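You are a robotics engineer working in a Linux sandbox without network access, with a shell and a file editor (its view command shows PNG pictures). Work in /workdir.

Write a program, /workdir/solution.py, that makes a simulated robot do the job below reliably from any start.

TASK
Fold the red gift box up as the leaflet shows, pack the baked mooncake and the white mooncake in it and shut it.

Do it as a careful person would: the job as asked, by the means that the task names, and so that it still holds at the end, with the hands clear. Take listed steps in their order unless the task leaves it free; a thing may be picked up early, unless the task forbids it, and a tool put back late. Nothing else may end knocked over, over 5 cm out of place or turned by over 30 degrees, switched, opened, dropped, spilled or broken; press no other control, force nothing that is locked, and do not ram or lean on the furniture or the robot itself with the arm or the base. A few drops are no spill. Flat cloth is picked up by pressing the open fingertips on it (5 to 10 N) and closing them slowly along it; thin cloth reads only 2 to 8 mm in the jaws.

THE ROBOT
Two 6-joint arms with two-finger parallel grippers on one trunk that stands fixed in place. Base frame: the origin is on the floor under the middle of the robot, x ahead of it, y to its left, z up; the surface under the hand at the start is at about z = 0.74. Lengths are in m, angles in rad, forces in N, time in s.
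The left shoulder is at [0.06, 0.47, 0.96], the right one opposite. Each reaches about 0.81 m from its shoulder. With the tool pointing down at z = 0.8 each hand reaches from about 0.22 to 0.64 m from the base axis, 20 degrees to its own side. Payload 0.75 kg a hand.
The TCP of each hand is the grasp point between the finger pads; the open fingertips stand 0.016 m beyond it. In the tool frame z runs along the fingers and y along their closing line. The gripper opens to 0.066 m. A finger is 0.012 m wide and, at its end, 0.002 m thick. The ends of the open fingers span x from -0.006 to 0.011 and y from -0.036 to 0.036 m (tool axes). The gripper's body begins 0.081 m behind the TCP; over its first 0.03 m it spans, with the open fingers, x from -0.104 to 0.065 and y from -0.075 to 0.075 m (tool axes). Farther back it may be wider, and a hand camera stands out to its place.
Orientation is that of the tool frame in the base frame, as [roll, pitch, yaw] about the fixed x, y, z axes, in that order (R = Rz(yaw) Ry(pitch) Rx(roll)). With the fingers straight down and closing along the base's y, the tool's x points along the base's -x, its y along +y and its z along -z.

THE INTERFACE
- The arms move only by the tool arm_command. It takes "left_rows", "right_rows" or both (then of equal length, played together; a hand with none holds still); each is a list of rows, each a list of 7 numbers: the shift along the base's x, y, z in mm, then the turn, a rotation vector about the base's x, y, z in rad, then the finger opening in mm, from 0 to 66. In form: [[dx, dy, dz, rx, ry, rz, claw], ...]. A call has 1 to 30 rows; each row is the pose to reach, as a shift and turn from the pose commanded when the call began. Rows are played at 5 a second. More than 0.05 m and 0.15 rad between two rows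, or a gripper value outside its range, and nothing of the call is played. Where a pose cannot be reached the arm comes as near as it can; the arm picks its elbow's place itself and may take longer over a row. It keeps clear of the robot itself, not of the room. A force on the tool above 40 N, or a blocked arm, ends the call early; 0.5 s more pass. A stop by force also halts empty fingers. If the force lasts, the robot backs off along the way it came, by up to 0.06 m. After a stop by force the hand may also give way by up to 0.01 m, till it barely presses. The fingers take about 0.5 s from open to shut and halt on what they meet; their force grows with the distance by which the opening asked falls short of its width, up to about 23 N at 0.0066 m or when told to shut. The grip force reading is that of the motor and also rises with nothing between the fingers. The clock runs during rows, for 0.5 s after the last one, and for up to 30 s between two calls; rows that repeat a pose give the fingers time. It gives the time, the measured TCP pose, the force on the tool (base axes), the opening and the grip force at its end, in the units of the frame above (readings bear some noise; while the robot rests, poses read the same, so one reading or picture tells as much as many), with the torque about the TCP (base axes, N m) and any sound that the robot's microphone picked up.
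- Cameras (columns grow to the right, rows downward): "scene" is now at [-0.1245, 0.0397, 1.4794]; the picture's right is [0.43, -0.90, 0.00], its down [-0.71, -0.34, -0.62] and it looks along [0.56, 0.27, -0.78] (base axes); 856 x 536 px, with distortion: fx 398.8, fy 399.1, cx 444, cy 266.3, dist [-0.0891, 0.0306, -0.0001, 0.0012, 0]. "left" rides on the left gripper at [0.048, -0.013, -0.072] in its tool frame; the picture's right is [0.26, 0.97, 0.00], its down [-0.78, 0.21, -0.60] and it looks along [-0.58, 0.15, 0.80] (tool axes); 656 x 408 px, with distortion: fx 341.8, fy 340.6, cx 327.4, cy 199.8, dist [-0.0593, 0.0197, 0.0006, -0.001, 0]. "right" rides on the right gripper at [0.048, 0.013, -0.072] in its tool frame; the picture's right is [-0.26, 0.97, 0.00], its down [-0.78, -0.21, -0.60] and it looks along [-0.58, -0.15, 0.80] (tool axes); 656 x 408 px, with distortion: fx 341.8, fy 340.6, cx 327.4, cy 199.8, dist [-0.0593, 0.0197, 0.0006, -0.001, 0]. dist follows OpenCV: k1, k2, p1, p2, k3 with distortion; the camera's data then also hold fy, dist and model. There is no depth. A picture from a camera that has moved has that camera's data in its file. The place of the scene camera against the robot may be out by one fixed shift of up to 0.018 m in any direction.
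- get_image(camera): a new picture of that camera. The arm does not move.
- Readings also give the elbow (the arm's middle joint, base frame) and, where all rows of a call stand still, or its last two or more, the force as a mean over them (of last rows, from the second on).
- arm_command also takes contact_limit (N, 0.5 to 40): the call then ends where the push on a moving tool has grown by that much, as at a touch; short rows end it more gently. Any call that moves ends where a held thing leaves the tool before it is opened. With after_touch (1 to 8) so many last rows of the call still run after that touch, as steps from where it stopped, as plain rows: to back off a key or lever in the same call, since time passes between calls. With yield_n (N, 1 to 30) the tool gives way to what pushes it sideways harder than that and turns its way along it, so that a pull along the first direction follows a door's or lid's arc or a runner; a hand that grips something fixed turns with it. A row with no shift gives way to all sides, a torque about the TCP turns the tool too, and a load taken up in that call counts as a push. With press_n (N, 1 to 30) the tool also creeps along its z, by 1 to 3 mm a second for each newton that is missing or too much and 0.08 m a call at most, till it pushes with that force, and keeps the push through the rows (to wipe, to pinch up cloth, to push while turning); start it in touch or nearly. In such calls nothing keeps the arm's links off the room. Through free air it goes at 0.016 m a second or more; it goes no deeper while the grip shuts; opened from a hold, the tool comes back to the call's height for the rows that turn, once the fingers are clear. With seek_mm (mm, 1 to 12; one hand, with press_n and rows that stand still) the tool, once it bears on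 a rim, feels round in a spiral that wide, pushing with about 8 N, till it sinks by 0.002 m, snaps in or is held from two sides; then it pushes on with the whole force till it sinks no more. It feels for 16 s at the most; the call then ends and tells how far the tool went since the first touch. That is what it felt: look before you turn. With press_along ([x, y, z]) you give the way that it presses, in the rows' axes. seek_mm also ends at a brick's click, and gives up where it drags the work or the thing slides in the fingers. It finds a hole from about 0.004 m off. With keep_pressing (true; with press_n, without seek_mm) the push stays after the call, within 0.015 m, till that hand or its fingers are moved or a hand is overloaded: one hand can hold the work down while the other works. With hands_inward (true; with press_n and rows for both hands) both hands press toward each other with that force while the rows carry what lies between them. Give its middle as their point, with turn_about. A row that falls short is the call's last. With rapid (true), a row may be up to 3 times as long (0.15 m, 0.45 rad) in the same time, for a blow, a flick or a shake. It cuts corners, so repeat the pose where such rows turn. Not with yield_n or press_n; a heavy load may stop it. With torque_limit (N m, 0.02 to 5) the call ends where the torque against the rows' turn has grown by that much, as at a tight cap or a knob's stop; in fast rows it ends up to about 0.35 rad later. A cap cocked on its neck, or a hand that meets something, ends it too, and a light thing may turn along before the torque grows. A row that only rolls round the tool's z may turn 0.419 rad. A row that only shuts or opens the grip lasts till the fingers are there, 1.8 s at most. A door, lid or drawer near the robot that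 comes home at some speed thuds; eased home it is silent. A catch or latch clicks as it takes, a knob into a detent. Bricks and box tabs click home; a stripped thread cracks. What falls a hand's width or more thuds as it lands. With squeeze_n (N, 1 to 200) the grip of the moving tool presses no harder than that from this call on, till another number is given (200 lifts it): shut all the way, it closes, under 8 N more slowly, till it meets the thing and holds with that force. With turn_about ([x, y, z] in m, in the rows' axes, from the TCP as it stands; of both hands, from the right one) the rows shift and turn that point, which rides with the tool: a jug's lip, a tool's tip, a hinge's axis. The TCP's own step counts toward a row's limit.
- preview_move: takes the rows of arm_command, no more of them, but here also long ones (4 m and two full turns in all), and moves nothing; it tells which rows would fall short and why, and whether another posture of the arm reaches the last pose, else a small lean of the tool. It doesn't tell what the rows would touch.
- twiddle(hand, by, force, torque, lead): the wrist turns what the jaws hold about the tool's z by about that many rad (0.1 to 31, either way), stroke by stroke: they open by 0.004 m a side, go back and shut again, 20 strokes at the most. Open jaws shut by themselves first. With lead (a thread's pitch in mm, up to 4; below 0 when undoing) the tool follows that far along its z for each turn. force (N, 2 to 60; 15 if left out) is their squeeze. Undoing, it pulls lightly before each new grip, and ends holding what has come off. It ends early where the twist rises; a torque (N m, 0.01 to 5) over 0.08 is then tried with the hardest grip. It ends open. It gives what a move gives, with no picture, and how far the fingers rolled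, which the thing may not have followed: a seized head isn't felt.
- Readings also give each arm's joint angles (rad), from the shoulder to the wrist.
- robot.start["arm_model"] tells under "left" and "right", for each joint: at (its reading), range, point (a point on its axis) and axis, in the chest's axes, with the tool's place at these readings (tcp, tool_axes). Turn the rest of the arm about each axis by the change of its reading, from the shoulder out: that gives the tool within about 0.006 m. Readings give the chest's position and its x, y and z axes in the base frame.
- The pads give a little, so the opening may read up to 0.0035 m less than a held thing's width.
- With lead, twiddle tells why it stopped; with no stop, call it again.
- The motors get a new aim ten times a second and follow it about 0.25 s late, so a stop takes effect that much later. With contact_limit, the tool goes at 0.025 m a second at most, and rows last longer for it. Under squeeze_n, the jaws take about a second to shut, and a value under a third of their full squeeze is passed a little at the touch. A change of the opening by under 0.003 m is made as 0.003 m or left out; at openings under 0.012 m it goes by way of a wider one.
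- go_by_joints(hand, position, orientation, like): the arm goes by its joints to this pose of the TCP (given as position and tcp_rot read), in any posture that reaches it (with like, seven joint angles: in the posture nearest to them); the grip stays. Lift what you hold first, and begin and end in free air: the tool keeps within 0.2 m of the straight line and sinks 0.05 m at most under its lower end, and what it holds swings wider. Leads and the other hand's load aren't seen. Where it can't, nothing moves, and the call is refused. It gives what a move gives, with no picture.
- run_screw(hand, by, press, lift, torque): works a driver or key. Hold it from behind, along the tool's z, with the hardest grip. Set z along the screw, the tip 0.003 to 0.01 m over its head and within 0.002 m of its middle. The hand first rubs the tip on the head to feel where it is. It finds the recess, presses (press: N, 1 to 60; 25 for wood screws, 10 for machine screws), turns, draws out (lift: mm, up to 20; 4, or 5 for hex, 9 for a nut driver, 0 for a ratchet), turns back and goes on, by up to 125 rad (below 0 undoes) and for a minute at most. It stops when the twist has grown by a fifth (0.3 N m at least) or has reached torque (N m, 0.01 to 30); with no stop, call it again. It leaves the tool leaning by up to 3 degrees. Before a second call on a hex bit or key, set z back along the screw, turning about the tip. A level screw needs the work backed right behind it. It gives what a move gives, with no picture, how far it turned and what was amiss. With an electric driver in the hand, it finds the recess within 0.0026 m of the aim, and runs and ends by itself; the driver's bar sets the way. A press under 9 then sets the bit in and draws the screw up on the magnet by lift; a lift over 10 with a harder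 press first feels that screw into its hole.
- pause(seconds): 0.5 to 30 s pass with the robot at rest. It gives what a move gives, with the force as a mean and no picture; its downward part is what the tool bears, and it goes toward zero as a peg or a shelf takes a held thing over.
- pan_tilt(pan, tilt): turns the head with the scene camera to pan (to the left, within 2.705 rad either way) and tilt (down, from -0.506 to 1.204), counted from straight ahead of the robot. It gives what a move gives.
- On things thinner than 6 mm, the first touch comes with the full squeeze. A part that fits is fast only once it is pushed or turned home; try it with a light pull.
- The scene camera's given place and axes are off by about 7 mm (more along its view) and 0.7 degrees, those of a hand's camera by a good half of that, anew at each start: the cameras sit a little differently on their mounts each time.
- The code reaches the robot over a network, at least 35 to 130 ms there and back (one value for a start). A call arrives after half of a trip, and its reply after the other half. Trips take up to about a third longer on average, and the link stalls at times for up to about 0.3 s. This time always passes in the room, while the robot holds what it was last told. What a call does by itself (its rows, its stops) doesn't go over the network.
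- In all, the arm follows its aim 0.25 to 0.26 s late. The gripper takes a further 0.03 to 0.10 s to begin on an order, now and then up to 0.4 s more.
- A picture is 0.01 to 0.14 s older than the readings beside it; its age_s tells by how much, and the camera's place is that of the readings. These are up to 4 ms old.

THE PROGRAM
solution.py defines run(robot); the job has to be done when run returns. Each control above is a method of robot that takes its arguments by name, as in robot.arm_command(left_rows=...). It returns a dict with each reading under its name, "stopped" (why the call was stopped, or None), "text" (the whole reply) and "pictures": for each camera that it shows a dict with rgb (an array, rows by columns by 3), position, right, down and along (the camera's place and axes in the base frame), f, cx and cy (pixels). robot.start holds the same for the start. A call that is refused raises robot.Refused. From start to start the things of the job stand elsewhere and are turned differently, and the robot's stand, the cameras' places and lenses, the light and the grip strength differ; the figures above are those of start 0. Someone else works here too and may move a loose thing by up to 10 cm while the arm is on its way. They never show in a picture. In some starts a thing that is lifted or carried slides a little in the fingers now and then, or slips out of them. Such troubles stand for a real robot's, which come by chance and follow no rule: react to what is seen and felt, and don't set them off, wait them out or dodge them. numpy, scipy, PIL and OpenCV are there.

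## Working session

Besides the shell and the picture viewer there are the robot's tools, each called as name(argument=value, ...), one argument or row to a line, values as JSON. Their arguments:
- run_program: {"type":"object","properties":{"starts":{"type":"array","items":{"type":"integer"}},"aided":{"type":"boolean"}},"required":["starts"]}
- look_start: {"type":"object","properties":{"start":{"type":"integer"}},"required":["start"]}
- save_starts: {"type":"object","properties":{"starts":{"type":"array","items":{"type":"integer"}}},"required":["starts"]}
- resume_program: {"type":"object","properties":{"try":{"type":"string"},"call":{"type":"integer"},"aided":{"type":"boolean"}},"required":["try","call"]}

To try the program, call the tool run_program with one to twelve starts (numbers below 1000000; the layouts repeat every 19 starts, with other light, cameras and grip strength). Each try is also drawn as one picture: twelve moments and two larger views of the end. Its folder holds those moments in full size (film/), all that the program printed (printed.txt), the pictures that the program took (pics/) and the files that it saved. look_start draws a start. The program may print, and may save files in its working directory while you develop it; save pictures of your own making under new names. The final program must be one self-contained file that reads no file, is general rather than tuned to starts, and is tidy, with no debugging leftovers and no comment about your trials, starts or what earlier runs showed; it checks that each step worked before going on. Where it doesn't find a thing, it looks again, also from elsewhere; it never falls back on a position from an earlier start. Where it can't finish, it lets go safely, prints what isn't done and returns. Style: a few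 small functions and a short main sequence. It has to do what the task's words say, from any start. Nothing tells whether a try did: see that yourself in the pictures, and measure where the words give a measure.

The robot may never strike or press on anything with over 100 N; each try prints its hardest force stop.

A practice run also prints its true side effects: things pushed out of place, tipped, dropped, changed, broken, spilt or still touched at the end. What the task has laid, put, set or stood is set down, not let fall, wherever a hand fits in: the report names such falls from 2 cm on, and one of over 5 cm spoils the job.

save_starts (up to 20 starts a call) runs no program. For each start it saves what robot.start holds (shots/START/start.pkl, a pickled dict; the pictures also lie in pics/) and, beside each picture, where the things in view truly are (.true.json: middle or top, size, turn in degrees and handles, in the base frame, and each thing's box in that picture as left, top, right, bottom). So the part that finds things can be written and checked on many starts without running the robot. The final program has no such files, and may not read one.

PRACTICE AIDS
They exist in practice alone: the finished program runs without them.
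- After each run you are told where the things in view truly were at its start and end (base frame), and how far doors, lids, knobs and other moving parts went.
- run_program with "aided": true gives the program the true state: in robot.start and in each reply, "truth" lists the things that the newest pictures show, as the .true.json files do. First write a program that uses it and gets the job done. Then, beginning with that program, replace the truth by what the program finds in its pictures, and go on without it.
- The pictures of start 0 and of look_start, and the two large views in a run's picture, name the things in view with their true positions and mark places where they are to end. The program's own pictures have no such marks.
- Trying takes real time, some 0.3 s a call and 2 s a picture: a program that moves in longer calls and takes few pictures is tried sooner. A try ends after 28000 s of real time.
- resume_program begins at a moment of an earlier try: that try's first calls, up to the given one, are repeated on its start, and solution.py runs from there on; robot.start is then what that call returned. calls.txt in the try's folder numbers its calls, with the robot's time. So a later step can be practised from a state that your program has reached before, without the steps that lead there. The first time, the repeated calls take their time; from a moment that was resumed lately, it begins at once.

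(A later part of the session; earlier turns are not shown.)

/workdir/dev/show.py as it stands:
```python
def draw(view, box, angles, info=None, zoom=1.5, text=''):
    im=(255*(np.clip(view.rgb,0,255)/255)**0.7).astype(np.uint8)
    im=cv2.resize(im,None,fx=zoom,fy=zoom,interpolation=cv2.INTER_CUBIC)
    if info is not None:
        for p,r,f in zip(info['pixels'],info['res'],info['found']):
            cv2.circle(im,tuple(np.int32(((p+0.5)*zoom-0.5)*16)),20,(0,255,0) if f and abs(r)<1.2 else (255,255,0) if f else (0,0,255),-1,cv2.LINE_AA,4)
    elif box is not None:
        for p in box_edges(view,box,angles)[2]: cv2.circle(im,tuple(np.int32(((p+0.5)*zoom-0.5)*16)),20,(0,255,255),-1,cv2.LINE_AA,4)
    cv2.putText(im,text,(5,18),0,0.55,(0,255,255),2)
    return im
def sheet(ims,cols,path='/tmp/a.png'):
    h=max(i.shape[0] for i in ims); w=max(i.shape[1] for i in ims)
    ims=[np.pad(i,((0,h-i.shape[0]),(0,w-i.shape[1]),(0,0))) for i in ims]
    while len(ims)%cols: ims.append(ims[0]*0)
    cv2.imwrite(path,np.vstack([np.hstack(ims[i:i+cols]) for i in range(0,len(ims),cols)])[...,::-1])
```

```bash
cd /workdir; ls; ls dev; wc -l dev/*.py; cat dev/mk.sh
```

```text
dev
pics
runs
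shots
solution.py
start0
arm.py
base0.py
base1.py
base2.py
box.py
dbg.py
e1.py
e10.py
e11.py
e12.py
e13.py
e14.py
e15.py
e16.py
e17.py
e2.py
e3.py
e4.py
e5.py
e6.py
e7.py
e8.py
e9.py
fitlag.py
geo.py
geom.py
k.py
kin.py
mk.sh
mont.py
plot.py
show.py
trueposes.json
util.py
vis.py
world.py
x1.py
  139 dev/arm.py
   31 dev/base0.py
   45 dev/base1.py
   46 dev/base2.py
  102 dev/box.py
   27 dev/dbg.py
   18 dev/e1.py
   22 dev/e10.py
   25 dev/e11.py
    2 dev/e12.py
   24 dev/e13.py
   20 dev/e14.py
   30 dev/e15.py
   24 dev/e16.py
   22 dev/e17.py
   21 dev/e2.py
   26 dev/e3.py
   18 dev/e4.py
    9 dev/e5.py
   30 dev/e6.py
   30 dev/e7.py
   33 dev/e8.py
   35 dev/e9.py
   31 dev/fitlag.py
   28 dev/geo.py
   44 dev/geom.py
   25 dev/k.py
   18 dev/kin.py
   14 dev/mont.py
   19 dev/plot.py
   15 dev/show.py
   16 dev/util.py
  152 dev/vis.py
   60 dev/world.py
   47 dev/x1.py
 1248 total
#!/bin/bash
# mk.sh file... : geom box vis arm world show dbg + files
cd /workdir/dev; cat geom.py box.py vis.py arm.py world.py show.py dbg.py "$@" > ../solution.py
```

```bash
cd /workdir/dev; cat geom.py box.py vis.py
```

```text
from types import SimpleNamespace

import cv2
import numpy as np
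import scipy.linalg
from scipy.spatial.transform import Rotation

X, Y, Z = np.eye(3)
TABLE = 740.0                      # all lengths are in mm


def unit(v):
    v = np.asarray(v, float)
    return v / np.linalg.norm(v)


def rot(axis, degrees):
    return cv2.Rodrigues(unit(axis) * np.radians(degrees))[0]


def rotvec(R):
    return Rotation.from_matrix(R).as_rotvec()


def frame(R=np.eye(3), p=(0, 0, 0)):
    T = np.eye(4)
    T[:3, :3], T[:3, 3] = R, p
    return T


def about(point, R):
    return frame(R, point - R @ point)


def nudge(point, step):
    """A shift step[:3] with a turn step[3:] about the point."""
    return frame(p=step[:3]) @ about(point, cv2.Rodrigues(np.array(step[3:], float))[0])


def apply(T, points):
    return np.asarray(points, float) @ T[:3, :3].T + T[:3, 3]


inv = np.linalg.inv

# ---------------------------------------------------------------- the box
# Box frame: origin on the table under the middle of the bottom, y toward the lid.
CARD = 2.9


def mirrored(half):
    return half + [(-x, y) for x, y in reversed(half)]


def make_panels():
    """name: (parent, point on the hinge, direction away from the hinge, outline), lying flat."""
    panels = {
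        'bottom': (None, (0, 0), (0, 1), mirrored([(81.5, -51.6), (81.5, 51.6)])),
        'front': ('bottom', (0, -51.6), (0, -1), mirrored([(82.7, -102.8), (82.7, -56), (81, -51.6)])),
        'top': ('front', (0, -102.8), (0, -1), mirrored([(78.5, -109.6), (78.5, -102.8)])),
        'inner': ('top', (0, -109.6), (0, -1), mirrored(
            [(27.5, -157.8), (30, -160.8), (60, -160.8), (62.5, -157.8), (76.2, -157.8), (78.5, -109.6)])),
        'back': ('bottom', (0, 51.6), (0, 1), mirrored([(80.9, 51.6), (80.9, 102.6)])),
        'lid': ('back', (0, 102.6), (0, 1), mirrored([(76.9, 102.6), (76.9, 195.6)])),
        'flap': ('lid', (0, 195.6), (0, 1), mirrored([(71.5, 195.6), (60, 237.7)])),
    }
    for s, mark in ((1, '+'), (-1, '-')):
        for name, parent, hinge, away, outline in (
                ('side', 'bottom', (81.5, 0), (1, 0), [(81.5, -48.2), (132, -48.2), (132, 48.2), (81.5, 48.2)]),
                ('fear', 'side' + mark, (106, -48.2), (0, -1),
                 [(84.3, -48.2), (84.3, -107.3), (120, -107.3), (130.2, -87), (130.2, -48.2)]),
                ('bear', 'side' + mark, (106, 48.2), (0, 1),
                 [(130.2, 48.2), (130.2, 87), (119.5, 106.4), (84, 106.4), (84, 48.2)]),
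                ('wing', 'lid', (76.9, 150), (1, 0),
                 [(76.9, 108.5), (84, 109.5), (92, 115), (101, 124), (108, 135), (119, 157), (119, 172), (76.9, 189.5)])):
            panels[name + mark] = (parent, (s * hinge[0], hinge[1]), (s * away[0], away[1]),
                                   [(s * x, y) for x, y in outline][::s])
    return panels


PANELS = make_panels()
SLOTS = [[(s * x, y) for x, y in ((26, -47.2), (26, -42.3), (63, -42.3), (63, -47.2))][::s] for s in (1, -1)]


def fold(angles):
    """The frame of each panel in the box frame, at these hinge angles."""
    frames = {}
    for name, (parent, hinge, away, _) in PANELS.items():
        turn = rot(np.cross((*away, 0), Z), angles.get(name, 0))
        frames[name] = frames.get(parent, np.eye(4)) @ about(np.array((*hinge, CARD / 2)), turn)
    return frames


def make_outline():
    """Points along all edges: panel, place, outward normal, and the crease on which each lies."""
    rows = []
    for name, (_, _, _, outline) in PANELS.items():
        for loop in [outline] + (SLOTS if name == 'bottom' else []):
            for a, b in zip(np.array(loop), np.roll(loop, -1, 0)):
                count = int(np.linalg.norm(b - a) / 3)
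                normal = np.cross((*unit(b - a), 0), Z) if count else None
                for point in np.linspace(a, b, count + 2)[1:-1]:
                    crease = [n for n, (parent, hinge, away, _) in PANELS.items() if parent and name in (n, parent)
                              and abs(np.dot(point - hinge, away)) < 0.1]
                    rows.append((name, (*point, CARD / 2), normal, crease[0] if crease else ''))
    return [np.array(column) for column in zip(*rows)]


def make_chart():
    """Which panel covers each square millimetre of the flat blank."""
    chart = np.full((500, 500), -1, np.int32)
    for i, (_, _, _, outline) in enumerate(PANELS.values()):
        cv2.fillPoly(chart, [np.int32(np.round(outline)) + 250], i)
    return chart


OUTLINE, CHART = make_outline(), make_chart()


def hidden(points, eye, frames):
    """Which of these points (box frame) lie behind a panel."""
    behind = np.zeros(len(points), bool)
    for i, T in enumerate(frames.values()):
        p, e = apply(inv(T), points) - Z * CARD / 2, apply(inv(T), eye) - Z * CARD / 2
        share = p[:, 2] / (p[:, 2] - e[2] + 1e-9)
        hit = np.clip(p + share[:, None] * (e - p) + 250.5, 0, 499).astype(int)
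        behind |= (share > 0) & (share < 1) & (abs(p[:, 2]) > 0.2) & (CHART[hit[:, 1], hit[:, 0]] == i)
    return behind


def visible_edges(eye, angles):
    """The edge points seen from the eye: their panels, places and normals in the panels' own frames."""
    names, points, normals, creases = OUTLINE
    frames, points = fold(angles), points.copy()
    for name, T in frames.items():
        points[names == name, 2] += CARD / 2 * np.sign(apply(inv(T), eye)[2] - CARD / 2)
    bent = np.array([not c or angles.get(c, 0) > 40 for c in creases])
    keep = bent & ~hidden(carry(frames, names, points), eye, frames)
    return names[keep], points[keep], normals[keep]


def carry(frames, names, points):
    placed = np.empty_like(points)
    for name, T in frames.items():
        placed[names == name] = apply(T, points[names == name])
    return placed

# ---------------------------------------------------------------- pictures
PIVOT = np.array([0, 0, 100.0])            # near the fingertips, in a hand camera's frame


class View:
    """A picture with its camera, and maps of what is red card and what is dark robot."""

    def __init__(self, picture):
        self.pose = frame(np.array([picture[k] for k in ('right', 'down', 'along')]).T,
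                          np.array(picture['position']) * 1000)
        self.focal = np.array([picture['f'], picture.get('fy', picture['f'])])
        self.middle = np.array([picture['cx'], picture['cy']])
        self.dist = np.array(picture.get('dist', np.zeros(5)))
        self.rgb = cv2.GaussianBlur(np.float32(picture['rgb']), (0, 0), 0.8)
        self.log = np.log(self.rgb + 8)
        r, g, b = self.log.transpose(2, 0, 1)
        self.red = np.clip((r - g - np.maximum(g - b, 0) - 0.28) / 0.2, 0, 1)
        light = self.rgb.max(2)
        dark = (light < 0.5 * np.percentile(light, 97)) & (self.red < 0.3)
        self.dark = np.float32(cv2.morphologyEx(np.uint8(dark), cv2.MORPH_OPEN, np.ones((7, 7))))

    def pixels(self, points):
        """Points in the camera's frame to pixels."""
        depth = np.maximum(points[..., 2], 5)
        x, y = np.clip(points[..., 0] / depth, -2, 2), np.clip(points[..., 1] / depth, -2, 2)
        k1, k2, p1, p2, _ = self.dist
        rr = x * x + y * y
        gain = 1 + k1 * rr + k2 * rr * rr
        return self.middle + self.focal * np.stack([x * gain + 2 * p1 * x * y + p2 * (rr + 2 * x * x),
                                                    y * gain + 2 * p2 * x * y + p1 * (rr + 2 * y * y)], -1)

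    def rays(self, pixels):
        K = np.array([[self.focal[0], 0, self.middle[0]], [0, self.focal[1], self.middle[1]], [0, 0, 1]])
        flat = cv2.undistortPoints(np.float64(pixels).reshape(-1, 1, 2), K, self.dist)[:, 0]
        return np.c_[flat, np.ones(len(flat))]

    def sample(self, image, pixels):
        return cv2.remap(image, np.float32(pixels), None, cv2.INTER_LINEAR, borderMode=cv2.BORDER_REPLICATE)

    def holds(self, pixels, margin=3):
        return ((pixels > margin) & (pixels < np.array(self.red.shape[::-1]) - margin)).all(-1)

    def card_edges(self, pixels, normals, reach):
        """How strongly red card ends at each whole step along the normals, within the reach."""
        line = pixels[:, None] + np.arange(-reach - 4, reach + 5)[None, :, None] * normals[:, None]
        log, red, dark = (self.sample(image, line) for image in (self.log, self.red, self.dark))
        step = np.linalg.norm(log[:, 5:-3] - log[:, 3:-5], axis=2)
        return step * red[:, 2:-6] * (1 - np.maximum(dark[:, 8:], dark[:, 6:-2])) * self.holds(line[:, 4:-4])


def peaks(strength, floor):
    """For each row the offset of the best peak from the middle, near ones preferred, and whether there is one."""
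    reach = strength.shape[1] // 2
    offsets = np.arange(-reach, reach + 1)
    a, b, c = strength[:, :-2], strength[:, 1:-1], strength[:, 2:]
    worth = np.where((b >= a) & (b > c) & (b > floor), np.minimum(b, 0.5), 0) * (1 - 0.7 * abs(offsets[1:-1]) / reach)
    rows, best = np.arange(len(b)), worth.argmax(1)
    a, b, c = a[rows, best], b[rows, best], c[rows, best]
    return offsets[best + 1] + 0.5 * (a - c) / np.minimum(a - 2 * b + c, -1e-6), worth[rows, best] > 0


def image_edges(view, points, tangents, outward):
    """Pixels and outward image normals of edge points given in the camera's frame."""
    pixels = view.pixels(points)
    normals = (view.pixels(points + tangents) - pixels)[:, ::-1] * (1, -1)
    normals *= np.sign(((view.pixels(points + outward) - pixels) * normals).sum(1))[:, None]
    return pixels, normals / (np.linalg.norm(normals, axis=1)[:, None] + 1e-9)


def box_edges(view, box, angles):
    """The box's edges as they should appear; box is its frame in the camera's frame."""
    names, points, normals = visible_edges(inv(box)[:3, 3], angles)
    frames = {name: box @ T for name, T in fold(angles).items()}
    placed = carry(frames, names, points)
    pixels, across = image_edges(view, placed, carry(frames, names, points + np.cross(normals, Z)) - placed,
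                                 carry(frames, names, points + normals) - placed)
    keep = view.holds(pixels) & (placed[:, 2] > 20)
    return names[keep], points[keep], pixels[keep], across[keep]


def fit_box(view, box, spread, angles, free, reaches, seed=0):
    """Move the box (a frame in the camera's frame) and its free hinges onto the picture's edges.

    spread is the covariance of its shift and turn about the fingertips, free the uncertainty of each
    free hinge. Gives that shift and turn, their covariance, the angles, and the share of edges found."""
    scale = scipy.linalg.block_diag(np.linalg.cholesky(spread), np.diag(list(free.values())))

    def state(x):
        x = scale @ x
        return nudge(PIVOT, x[:6]) @ box, {**angles, **{n: angles.get(n, 0) + d for n, d in zip(free, x[6:])}}

    def project(x):
        T, bends = state(x)
        return view.pixels(apply(T, carry(fold(bends), names, points)))

    x = np.random.default_rng(seed).normal(size=len(scale)) * (seed > 0)
    for reach in reaches:
        names, points, pixels, normals = box_edges(view, *state(x))
        if len(names) < 10:
            return None
        offset, found = peaks(view.card_edges(pixels, normals, reach), 0.08)
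        J = np.stack([((project(x + 0.01 * e) - pixels) * normals).sum(1) / 0.01 for e in np.eye(len(x))], 1)
        step, H = robust_step(J, offset, found, x, max(reach / 6, 0.6), 0.15)
        x += step
    good = found & (abs(offset - J @ step) < 1.5)
    clear = view.sample(view.dark, pixels[:, None] + np.array([-4, 0, 4])[:, None] * normals[:, None]).max(1) < 0.1
    return SimpleNamespace(step=(scale @ x)[:6], spread=(scale @ inv(H) @ scale.T)[:6, :6], angles=state(x)[1],
                           count=good.sum(), share=good.sum() / max(clear.sum(), 1), box=state(x)[0],
                           info=dict(pixels=pixels, res=offset - J @ step, found=found, names=names))


def finger_edges(gap):
    """Points, tangents and outward directions along the outline of both fingertips (tool frame)."""
    rows = []
    for side in (1, -1):
        a, b, a_up, b_up = (np.array([[8.75, 0.4, 16.85], [-1.3, 0, 15.95], [15, 13.55, -14], [-18.5, 4.6, -34]])
                            + Y * gap / 2) * (1, side, 1)
        for start, end, outward in ((a, a_up, X), (b, b_up, -X), (a, b, Z)):
            rows += [(point, unit(end - start), outward) for point in np.linspace(start, end, 14)[2:-2]]
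    return [np.array(column) for column in zip(*rows)]


def fit_fingers(view, tool, gap):
    """The tool's frame in the camera's frame, from the outline of the fingertips; None if they don't show."""
    points, tangents, outward = finger_edges(gap)
    sigma, x = np.array([4, 4, 5, 0.004, 0.004, 0.004]), np.zeros(6)

    def state(x):
        return nudge(np.zeros(3), x * sigma) @ tool

    for reach in (45, 45, 30, 15, 8, 4, 3):
        T = state(x)
        pixels, normals = image_edges(view, apply(T, points), tangents @ T[:3, :3].T, outward @ T[:3, :3].T)
        line = pixels[:, None] + np.arange(-reach - 4, reach + 5)[None, :, None] * normals[:, None]
        light, dark = view.sample(view.rgb.max(2), line), view.sample(view.dark, line)
        offset, found = peaks((light[:, 5:-3] - light[:, 3:-5]) / 200 * dark[:, :-8] * (1 - dark[:, 8:]), 0.08)
        J = np.stack([((view.pixels(apply(state(x + 0.01 * e), points)) - pixels) * normals).sum(1) / 0.01
                      for e in np.eye(6)], 1)
        step = robust_step(J, offset, found, x, max(reach / 5, 0.5))[0]
        x += step
    return state(x) if (found & (abs(offset - J @ step) < 1)).mean() > 0.85 else None


def robust_step(J, offset, found, x, scale, worth=1.0):
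    """A least-squares step that shrugs off false matches; x is in units of its own uncertainty."""
    step = np.zeros(len(x))
    for _ in range(8):
        weight = worth * found / (scale ** 2 + (offset - J @ step) ** 2)
        H = J.T @ (J * weight[:, None]) + np.eye(len(x))
        step = np.linalg.solve(H, J.T @ (weight * offset) - x)
    return step, H
```

```bash
cd /workdir/dev; cat arm.py world.py show.py dbg.py x1.py
```

```text
# ---------------------------------------------------------------- the arms
SHOULDER = {'left': np.array([60., 470, 960]), 'right': np.array([60., -470, 960])}
UPPER, FOREARM, HAND = np.array([59.55, 0, 300]), 300.0, 199.8
PLAY = np.array([4.8, 10.4, 7.8, 2, 2, 4]) / 1000          # rad that friction holds each joint back
SAG = np.array([0, 2.6, 2.65, 11, 7, 0]) / 1000            # rad that it gives for each N m
DOWN = np.diag([-1., 1, -1])


def spin(axis, angle):
    return cv2.Rodrigues(axis * angle)[0]


def chain(side, q):
    """The tool's frame, and a point on each joint's axis and that axis."""
    waist = spin(Z, q[0])
    upper = waist @ spin(Y, q[1])
    fore = upper @ spin(Y, q[2])
    rolled = fore @ spin(Z, q[3])
    tool = rolled @ spin(Y, q[4]) @ spin(Z, q[5])
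    shoulder = SHOULDER[side]
    elbow = shoulder + upper @ UPPER
    wrist = elbow + fore[:, 2] * FOREARM
    return (frame(tool, wrist + tool[:, 2] * HAND), np.array([shoulder, shoulder, elbow, wrist, wrist, wrist]),
            np.array([Z, waist[:, 1], waist[:, 1], fore[:, 2], rolled[:, 1], tool[:, 2]]))


def joints(side, T):
    """The joint angles that put the tool there."""
    x, y, z = T[:3, 3] - T[:3, 2] * HAND - SHOULDER[side]
    upper, offset, out = np.linalg.norm(UPPER), np.arctan2(UPPER[0], UPPER[2]), np.hypot(x, y)
    bend = np.arccos(np.clip((out ** 2 + z ** 2 - upper ** 2 - FOREARM ** 2) / (2 * upper * FOREARM), -1, 1))
    q = [np.arctan2(y, x), np.arctan2(out, z) - np.arctan2(FOREARM * np.sin(bend), upper + FOREARM * np.cos(bend))
         - offset, bend + offset]
    M = (spin(Z, q[0]) @ spin(Y, q[1] + q[2])).T @ T[:3, :3]
    return np.array(q + [np.arctan2(M[1, 2], M[0, 2]), np.arccos(np.clip(M[2, 2], -1, 1)), np.arctan2(M[2, 1], -M[2, 0])])


def droop(side, q):
    """How far the arm's own weight turns each joint."""
    tool, points, axes = chain(side, q)
    torque = np.zeros(6)
    for mass, place, count in ((0.8, points[1:3].mean(0), 2), (0.8, points[2:4].mean(0), 3),
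                               (0.9, apply(tool, (-10, 0, -110)), 6)):
        torque[:count] += (axes * np.cross(place - points, -0.0098 * mass * Z)).sum(1)[:count]
    return SAG * torque


def between(A, B, share):
    return frame(cv2.Rodrigues(rotvec(B[:3, :3] @ A[:3, :3].T) * share)[0] @ A[:3, :3],
                 A[:3, 3] + (B[:3, 3] - A[:3, 3]) * share)


def apart(A, B):
    """Distance and angle (degrees) between two frames."""
    return np.linalg.norm(A[:3, 3] - B[:3, 3]), np.degrees(np.linalg.norm(rotvec(A[:3, :3] @ B[:3, :3].T)))


def wrapped(angle):
    return (angle + np.pi) % (2 * np.pi) - np.pi


class Arm:
    """One arm, driven in true poses: its errors of reading, its sag and its friction are allowed for."""
    MIDDLE = np.array([400, 150, TABLE])

    def __init__(self, robot, side):
        self.robot, self.side = robot, side
        self.error = np.zeros(12)          # of the six joints; shift and turn of the whole arm
        self.mount = None                  # the tool in the camera's frame
        self.take(robot.start)
        self.command, self.aim, self.gap = self.read, self.read, round(self.opening)
        self.lead, self.trim = np.zeros(6), np.zeros(3)

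    def take(self, reply):
        self.read = frame(Rotation.from_euler('xyz', reply[self.side + '_tcp_rot']).as_matrix(),
                          np.array(reply[self.side + '_position']) * 1000)
        self.opening = reply[self.side + '_finger_gap'] * 1000
        self.reply = reply

    def pose(self, error=None):
        error = self.error if error is None else error
        return nudge(self.MIDDLE, error[6:]) @ chain(self.side, joints(self.side, self.read) + error[:6])[0]

    def motors(self, T):
        return joints(self.side, inv(nudge(self.MIDDLE, self.error[6:])) @ T) - self.error[:6]

    def anchor(self, T):
        """Go there by the joints, which also makes the commanded pose known."""
        q = self.motors(T)
        self.command, self.aim, self.lead = chain(self.side, q - droop(self.side, q))[0], T, np.zeros(6)
        self.take(self.robot.go_by_joints(
            hand=self.side, position=(self.command[:3, 3] / 1000).tolist(),
            orientation=Rotation.from_matrix(self.command[:3, :3]).as_euler('xyz').tolist()))

    def rows(self, steps):
        """Rows for these (pose, opening) steps, which become the arm's aim."""
        start, before, rows = self.command, self.motors(self.aim), []
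        for self.aim, self.gap in steps:
            q = self.motors(frame(p=self.trim) @ self.aim)
            self.lead = np.clip(self.lead + 10 * wrapped(self.motors(self.aim) - before), -PLAY, PLAY)
            before = self.motors(self.aim)
            self.command = chain(self.side, q + self.lead - droop(self.side, q))[0]
            rows.append([*map(float, self.command[:3, 3] - start[:3, 3]),
                         *map(float, rotvec(self.command[:3, :3] @ start[:3, :3].T)), float(np.clip(self.gap, 0, 66))])
        return rows

    def steps(self, path, pace):
        """The (pose, opening) waypoints cut into steps of at most pace mm."""
        steps, (A, a) = [], (self.aim, self.gap)
        for B, b in path:
            b = a if b is None else b
            distance, angle = apart(A, B)
            count = int(max(distance / pace, angle / min(6, pace * 0.8), abs(b - a) / pace / 2)) + 1
            steps += [(between(A, B, i / count), a + (b - a) * i / count) for i in range(1, count + 1)]
            A, a = B, b
        return steps

    def follow(self, path, pace=8, **options):
        steps = self.steps(path, pace)
        for i in range(0, len(steps), 30):
            self.take(self.robot.arm_command(**{self.side + '_rows': self.rows(steps[i:i + 30])}, **options))
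            if self.reply['stopped']:
                self.command, self.aim, self.lead = self.read, self.pose(), np.zeros(6)
                return False
        return True

    def go(self, T=None, gap=None, pace=25, **options):
        return self.follow([(self.aim if T is None else T, gap)], pace, **options)

    def settle(self, within=0.7):
        """In free air: take out what is left between the aim and the pose."""
        for _ in range(4):
            aim, miss = self.aim, self.aim[:3, 3] - self.pose()[:3, 3]
            if np.linalg.norm(miss) < within:
                break
            self.trim = np.clip(self.trim + 0.4 * miss, -6, 6)
            self.aim = self.pose()
            self.go(aim)

# ---------------------------------------------------------------- what is known
class World:
    """The arms and the box, with one joint estimate of the arms' errors and the box's place."""
    ARM_SPREAD = np.r_[np.radians([0.8, 0.8, 0.8, 2.5, 3, 4]), 7, 7, 7, np.radians([0.4, 0.4, 0.4])]
    JITTER = np.r_[[0.45] * 3, [0.002] * 3]

    def __init__(self, robot):
        self.robot = robot
        self.left, self.right = Arm(robot, 'left'), Arm(robot, 'right')
        self.state = np.zeros(27)
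        self.left.error, self.right.error, self.place = self.state[:12], self.state[12:24], self.state[24:]
        self.spread = np.diag(np.r_[self.ARM_SPREAD, self.ARM_SPREAD, 0, 0, 0] ** 2)
        self.angles = {name: 0.0 for name in PANELS}

    def box(self, place=None):
        x, y, yaw = self.place if place is None else place
        return frame(spin(Z, yaw), (x, y, TABLE))

    def loosen(self, shift, turn):
        """The box may have moved by about so many mm and degrees."""
        self.spread[24:, 24:] += np.diag([shift, shift, np.radians(turn)]) ** 2

    def view(self, arm):
        view = View(self.robot.get_image(camera=arm.side)['pictures'][arm.side])
        if arm.mount is None:
            arm.mount = fit_fingers(view, inv(view.pose) @ arm.read, arm.opening)
        return view

    def look(self, arm, free=None, view=None):
        """Update the estimate from a picture of the box by this hand's camera. False if it doesn't fit."""
        view = view or self.view(arm)
        if arm.mount is None:
            return False
        part = slice(0, 12) if arm is self.left else slice(12, 24)

        def seen(state):
            return arm.mount @ inv(arm.pose(state[part])) @ self.box(state[24:])

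        box, G = seen(self.state), np.zeros((6, 27))
        for i in range(27):
            change = seen(self.state + 1e-4 * np.eye(27)[i]) @ inv(box)
            G[:, i] = np.r_[apply(change, PIVOT) - PIVOT, rotvec(change[:3, :3])] / 1e-4
        spread = G @ self.spread @ G.T + np.diag(self.JITTER ** 2)
        wide = np.sqrt(np.trace(spread[:3, :3])) > 6
        fit = None
        for seed in range(12):
            new = fit_box(view, box, spread, self.angles, free or {}, (40, 40) * int(wide) + (24, 14, 8, 5, 3, 3), seed)
            if new and (fit is None or new.count > fit.count):
                fit = new
            if fit and fit.share > 0.85:
                break
        DEBUG(self, arm, view, box, fit)
        if fit is None or fit.count < 40 or fit.share < 0.7:
            return False
        gain = self.spread @ G.T @ inv(spread)
        self.state += gain @ fit.step
        self.spread -= gain @ (spread - fit.spread) @ gain.T
        self.angles = fit.angles
        return True
def draw(view, box, angles, info=None, zoom=1.5, text=''):
    im=(255*(np.clip(view.rgb,0,255)/255)**0.7).astype(np.uint8)
    im=cv2.resize(im,None,fx=zoom,fy=zoom,interpolation=cv2.INTER_CUBIC)
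    if info is not None:
        for p,r,f in zip(info['pixels'],info['res'],info['found']):
            cv2.circle(im,tuple(np.int32(((p+0.5)*zoom-0.5)*16)),20,(0,255,0) if f and abs(r)<1.2 else (255,255,0) if f else (0,0,255),-1,cv2.LINE_AA,4)
    elif box is not None:
        for p in box_edges(view,box,angles)[2]: cv2.circle(im,tuple(np.int32(((p+0.5)*zoom-0.5)*16)),20,(0,255,255),-1,cv2.LINE_AA,4)
    cv2.putText(im,text,(5,18),0,0.55,(0,255,255),2)
    return im
def sheet(ims,cols,path='/tmp/a.png'):
    h=max(i.shape[0] for i in ims); w=max(i.shape[1] for i in ims)
    ims=[np.pad(i,((0,h-i.shape[0]),(0,w-i.shape[1]),(0,0))) for i in ims]
    while len(ims)%cols: ims.append(ims[0]*0)
    cv2.imwrite(path,np.vstack([np.hstack(ims[i:i+cols]) for i in range(0,len(ims),cols)])[...,::-1])
import pickle
np.set_printoptions(precision=1,suppress=True,linewidth=200)
NAMES={'front wall':'front','wall top':'top','inner wall':'inner','back wall':'back','lid':'lid','lid flap':'flap'}
for a_,b_ in (('right','+'),('left','-')):
    NAMES.update({a_+' side':'side'+b_,a_+' front ear':'fear'+b_,a_+' back ear':'bear'+b_,a_+' lid wing':'wing'+b_})
def truth(o):
    t={x['name'].replace('red gift box','').strip():x for x in o.get('truth') or []}
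    return {NAMES[k]:v['now'] for k,v in t.items() if 'now' in v and k in NAMES}, t.get('')
def tstr(o):
    a,b=truth(o)
    return ' '.join(f'{k}={v:.0f}' for k,v in sorted(a.items()) if abs(v)>0.7)+(f" box {np.array(b['centre'])*1000} {b['yaw']} t{b['tilt']}" if b else '')
NPIC=[0]
def DEBUG(w,arm,view,box,fit):
    NPIC[0]+=1
    if fit is None: print('look',NPIC[0],'none'); return
    print('look',NPIC[0],arm.side[0],'n',fit.count,'share %.2f'%fit.share,'step',fit.step[:3],np.degrees(fit.step[3:]),' '.join(f'{k}={v:.0f}' for k,v in sorted(fit.angles.items()) if abs(v)>0.7))
    cv2.imwrite(f'look{NPIC[0]:03d}.jpg',draw(view,fit.box,fit.angles,fit.info,1,str(NPIC[0]))[...,::-1])
def tip(side,gap): return np.array([3.7,side*gap/2,16.3])
def rep(w,arm,tag='',s=1):
    B=inv(w.box()); T=B@arm.pose(); A=B@arm.aim
    print(tag,arm.side[0],'tips',apply(T,tip(s,arm.opening)),apply(T,tip(-s,arm.opening)),'err',T[:3,3]-A[:3,3],'gap %.1f/%.1f'%(arm.opening,arm.gap),'g',arm.reply[arm.side+'_gripper_force'],'F',np.array(arm.reply[arm.side+'_wrist_force']),arm.reply['stopped'] or '','|',tstr(arm.reply))
def save(w,name='w.pkl'):
    pickle.dump((w.state,w.spread,w.angles,[{k:v for k,v in a.__dict__.items() if k not in('robot','reply','error')} for a in (w.left,w.right)]),open(name,'wb'))
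def start_from_truth(robot):
    w=World(robot); b=truth(robot.start)[1]
    w.place[:]=b['centre'][0]*1000,b['centre'][1]*1000,np.radians(b['yaw']); w.loosen(3,1)
    return w
def calib(w,arm):
    c=w.box()[:3,3]; s=1 if arm.side=='left' else -1
    first=True
    for dx,dy,dz,rx,ry,rz in ((-20,0,170,0,0,0),(-50,-40,120,-25,0,70),(-30,60,110,-10,-15,70),(0,60,130,-25,10,-60),(-60,-30,100,0,-10,-70),(-60,20,90,-30,-15,0)):
        T=frame(rot(X,rx)@rot(Y,ry)@rot(Z,rz)@DOWN,c+(dx,dy,dz))
        if first: arm.anchor(T); first=False
        else: arm.go(T)
        w.look(arm); arm.aim=arm.pose()
    print(np.degrees(arm.error[:6]),arm.error[6:9],w.place[:2],np.degrees(w.place[2]))
def pinch(w,u,r_in,tilt,gap,z=CARD,along=0,s=1):
    """finger -s tip at distance r_in along u; finger +s outward; tilt lifts the outer tip"""
    u=np.array(u,float); v=np.cross(Z,u)
    y=s*u; R=rot(np.cross(u,Z),tilt)@np.array([np.cross(y,-Z),y,-Z]).T
    return w.box()@frame(R,u*r_in+v*along+Z*z-R@tip(-s,gap))
def push(w,u,r,z,tilt,gap=66,along=0,s=1):
    u=np.array(u,float); v=np.cross(Z,u)
    y=s*u; R=rot(np.cross(u,Z),tilt)@np.array([np.cross(y,-Z),y,-Z]).T
    return w.box()@frame(R,u*r+v*along+Z*z-R@tip(s,gap))
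def load(robot,path):
    w=World(robot); st,w.spread,w.angles,arms=pickle.load(open(path,'rb')); w.state[:]=st
    for a,d in zip((w.left,w.right),arms): a.__dict__.update(d)
    return w
def quiet():
    global DEBUG
    DEBUG=lambda *a:None
def lean(azimuth,tilt,roll=0):
    """fingers point toward the azimuth, tilt from vertical; roll 0: closing line level, small camera below"""
    return rot(Z,azimuth)@rot(Y,-tilt)@rot(Z,roll)@DOWN
def calib2(w,arm):
    c=w.box()[:3,3]; d=c-SHOULDER[arm.side]; az=np.degrees(np.arctan2(d[1],d[0])); out=np.hypot(*d[:2]); n=unit(d*(1,1,0))
    first=True
    for r,dz,daz,tilt,roll in ((0,200,0,10,0),(-40,130,40,25,30),(-30,110,-40,30,-20),(-20,90,0,40,80),(-40,80,0,35,-80),(0,60,0,40,0)):
        R=lean(az+daz,tilt,roll); T=frame(R,c+n*r+Z*dz)
        for _ in range(60):
            if np.linalg.norm(T[:3,3]-R[:,2]*HAND-SHOULDER[arm.side])<550: break
            T[:3,3]-=n*5
        if first: arm.anchor(T); first=False
        else: arm.go(T)
        w.look(arm); arm.aim=arm.pose()
    print(arm.side,np.degrees(arm.error[:6]),arm.error[6:9],w.place[:2],np.degrees(w.place[2]))
def brief():
    global DEBUG
    def DEBUG(w,arm,view,box,fit):
        NPIC[0]+=1
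        if fit is None: print('look',NPIC[0],'none'); return
        if fit.share<0.85: print('look',NPIC[0],arm.side[0],'n',fit.count,'share %.2f'%fit.share,'step',fit.step[:3],np.degrees(fit.step[3:]))
        cv2.imwrite(f'look{NPIC[0]:03d}.jpg',draw(view,fit.box,fit.angles,fit.info,1,str(NPIC[0]))[...,::-1])
```

```bash
cd /workdir/dev; cat e15.py; echo -----; cat e16.py; echo -----; cat e17.py; echo ----; cat /tmp/t.py 2>/dev/null; cat trueposes.json | head -c 1500; ls ../shots/0 ../shots/0/pics; ls ../runs | tail -5
```

```text
def run(robot):
    w=start_from_truth(robot); a=w.left; b=w.right
    b.anchor(frame(DOWN,(300,-300,950)))
    quiet()
    calib(w,a)
    u=(-1,0,0); s=-1
    a.go(pinch(w,u,40,5,66,40,s=s),66); w.look(a)
    a.go(pinch(w,u,40,5,66,-1,s=s),pace=8); a.go(frame(p=(-50,-75,0))@a.aim,pace=10); a.go(frame(p=(0,0,50))@a.aim); w.place[:2]-=(50,75); w.loosen(8,4); print(w.look(a),w.place)
    a.go(frame(DOWN,(350,380,880)))
    RR=rot(Z,57)@rot(Y,-45)@DOWN
    for z,R in ((130,rot(Z,57)@rot(Y,-25)@DOWN),(90,rot(Z,57)@rot(Y,-35)@rot(Z,40)@DOWN),(50,RR)):
        b.go(frame(R,apply(w.box(),(20,-30,z))-R@tip(0,0))); w.look(b); b.aim=b.pose()
    b.go(frame(RR,apply(w.box(),(20,-30,25))-RR@tip(0,0)),0)
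    b.go(frame(RR,apply(w.box(),(20,-30,-8))-RR@tip(0,0)),0,pace=5); rep(w,b,'hold')
    t=-20
    a.go(push(w,u,140,40,t,along=-20,s=s),66); w.loosen(2,1); w.look(a)
    a.go(push(w,u,135,-18,t,along=-20,s=s),66,pace=8)
    def arc(th,d=15):
        # the flap's edge lies d mm up the finger's face; past 65 degrees the tip pushes the face
        if th<65: e=np.array([81.5+50.5*np.cos(np.radians(th)),1.5+50.5*np.sin(np.radians(th))])-d*np.array([np.cos(np.radians(65)),np.sin(np.radians(65))])
        else: e=np.array([81.5,1.5])+(50.5-d)*np.array([np.cos(np.radians(th)),np.sin(np.radians(th))])
        return push(w,u,e[0],e[1],t,along=-20,s=s)
    def st():
        T=inv(w.box())@a.pose(); p=apply(T,tip(s,a.opening)); A,bb=truth(a.reply)
        return '(%.0f %.0f b%.0f t%d|%.1f)'%(-p[0],p[2],(np.array(bb['centre'])*1000-w.box()[:3,3])@w.box()[:3,0],bb['tilt'],A.get('side-',-9))
    for top in (20,30,45,60,75,90,105,120,135):
        a.follow([(arc(th),None) for th in range(5,top+1,5)],8); line=st()
        a.follow([(frame(p=w.box()[:3,0]*-(8 if th<top-9 else 0))@arc(th),None) for th in range(top-5,-1,-10)]+[(push(w,u,140,-14,t,along=-20,s=s),None)],12); print(top,line,st())
    print(tstr(robot.pause(seconds=20)))
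    save(w)
-----
def run(robot):
    w=start_from_truth(robot); a=w.left
    w.right.anchor(frame(DOWN,(300,-300,950)))
    quiet()
    calib(w,a)
    for u,s,name in (((-1,0,0),1,'side-'),((1,0,0),-1,'side+')):
      def st():
        T=inv(w.box())@a.pose(); p=apply(T,tip(s,a.opening));q=apply(T,tip(-s,a.opening)); A,b=truth(a.reply)
        return '(%.1f %.1f %.1f %.1f g%.1f %.1fN b%.0f|%.1f)'%(q@u,q[2],p@u,p[2],a.opening,a.reply['left_gripper_force'],(np.array(b['centre'])*1000-w.box()[:3,3])@w.box()[:3,:3]@u,A.get(name,-9))
      def send(steps,**o):
        a.take(robot.arm_command(left_rows=a.rows(steps),**o))
      for depth,sq,h in ((-3,3,1.0),(-3,4.5,1.0),(-4,6,1.0),(-6,8,1.0),(-3,4.5,1.8),(-4,6,0)):
        t0=-np.degrees((CARD-h)/66); r=72
        a.go(pinch(w,u,r,t0,66,50,s=s),66,squeeze_n=200); w.loosen(8,3); ok=w.look(a,{name:3})
        if truth(a.reply)[0].get(name,0)>3: break
        a.go(pinch(w,u,r,t0,66,10,s=s),pace=10); ok=ok,w.look(a); a.settle()
        a.go(pinch(w,u,r,t0,66,depth,s=s),pace=3); line=st()
        send([(pinch(w,u,r,t0,60,depth,s=s),0)],squeeze_n=sq); line+=st()
        g=a.opening
        send([(pinch(w,u,r,t,g,depth,s=s),0) for t in (1,4)]); line+='\n   '+st()
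        if a.opening>50:
            send([(pinch(w,u,r,t,g,depth,s=s),0) for t in (11,18,24)]); line+=st()
        a.gap=a.opening
        a.go(frame(p=(0,0,15))@a.aim,squeeze_n=200); a.go(frame(p=(0,0,30))@a.aim,66); print(name,depth,sq,h,ok,line,st().split('|')[1])
-----
def run(robot):
    w=start_from_truth(robot); a=w.left; b=w.right
    brief()
    a.anchor(frame(DOWN,(330,520,1000)))
    calib2(w,b); b.go(frame(DOWN,(330,-350,980)))
    calib2(w,a)
    def drag(at,depth,path,yaw0=90):
        H=frame(rot(Z,yaw0)@DOWN,(*at,CARD+16.3))
        a.go(frame(p=Z*40)@w.box()@H,66); w.loosen(8,5); w.look(a)
        a.go(frame(p=Z*4)@w.box()@H,66,pace=10); a.settle()
        start=w.place.copy()
        a.go(frame(p=-Z*depth)@w.box()@H,pace=3)
        a.follow([(frame(p=-Z*depth)@w.box(start+np.array(p)*(1,1,np.pi/180))@H,None) for p in path],6)
        F=a.reply['left_wrist_force']; hand=a.pose()@inv(H)
        a.go(frame(p=Z*40)@a.aim); w.place[:]=start+np.array(path[-1])*(1,1,np.pi/180); w.loosen(15,10); ok=w.look(a)
        print(at,depth,path[-1],'hand',hand[:2,3]-start[:2],np.degrees(np.arctan2(hand[1,0],hand[0,0])-start[2]).round(1),'got',(w.place-start)*(1,1,180/np.pi),ok,F,tstr(a.reply))
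    drag((0,0),3,[(0,0,-15)],0)
    drag((0,0),3,[(-20,0,-10),(0,0,-20)],0)
    drag((-106,20),3,[(0,0,-15)],0)
    drag((0,0),3,[(-30,-30,0)],0)
    drag((0,0),1.5,[(0,40,0)],0)
    drag((0,0),6,[(0,-40,0)],0)
----
import pickle,sys
exec(open('/workdir/dev/geom.py').read()+open('/workdir/dev/box.py').read()+open('/workdir/dev/vis.py').read())
ims=[]
import json
P=json.load(open('/workdir/dev/trueposes.json'))
for s in range(19):
    st=pickle.load(open(f'/workdir/shots/{s}/start.pkl','rb')); v=View(st['pictures']['scene'])
    xs,ys=np.meshgrid(np.arange(900,50,-3.),np.arange(750,-500,-3.),indexing='ij')
    p=v.pixels(apply(inv(v.pose),np.stack([xs,ys,xs*0+740],-1)))
    im=cv2.remap(st['pictures']['scene']['rgb'],np.float32(p),None,cv2.INTER_LINEAR)
    im=(255*(im/255)**0.8).astype(np.uint8)
    for x in range(100,900,100): cv2.line(im,(0,(900-x)//3),(500,(900-x)//3),(0,160,255),1); cv2.putText(im,str(x),(0,(900-x)//3),0,0.35,(0,255,255),1)
    for y in range(-400,750,200): cv2.line(im,((750-y)//3,0),((750-y)//3,300),(0,160,255) if y else (0,255,0),1)
    cv2.putText(im,str(s),(30,25),0,0.9,(255,255,0),2); ims.append(im)
ims.append(ims[0]*0)
cv2.imwrite('/tmp/a.png',np.vstack([np.hstack(ims[i:i+4]) for i in range(0,20,4)])[...,::-1])
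[[0.4143968809805379, 0.25521748199116856, 2.46464753089865], [0.43812771293201136, 0.27782108264878264, -1.7661754026247882], [0.36989116773550923, 0.329538598790545, 0.9796362257084665], [0.4289914290834563, 0.22693120103077444, -1.7758138395747558], [0.48764744223971, 0.29741412449828647, -1.3423887458817096], [0.35292369594866685, 0.33832113871024694, -1.604984592676455], [0.3955498827569322, 0.2608409206978396, 1.3666857394756822], [0.46860128640610293, 0.3548710592814513, -1.8417680203976197], [0.42721749594153513, 0.28998226085670104, -1.0811317868892316], [0.40920429715775514, 0.2220855405171209, 1.483611034120044], [0.43977809221617076, 0.23230153103593332, -1.5760003152555067], [0.38344025460549686, 0.24433637666876962, 2.5074557455925994], [0.42877498543687065, 0.2888805328746388, -1.0609396695544624], [0.5687929783317497, 0.34736513641624606, 1.235802475352524], [0.40034646651361694, 0.2524566713280977, -1.475525111406388], [0.4216402407805779, 0.1679551921993349, -1.285493462729446], [0.4410592019876647, 0.20549185657549696, -0.21317323206184421], [0.41496862291849207, 0.2457382241263429, 2.7207443297443654], [0.5005108138784597, 0.2835833968169379, -1.2894250326395735]]../shots/0:
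pics
start.pkl

../shots/0/pics:
000_left.json
000_left.png
000_left.true.json
000_right.json
000_right.png
000_right.true.json
000_scene.json
000_scene.png
000_scene.true.json
025_start16
026_start15
027_start16
028_start16
029_start16
```

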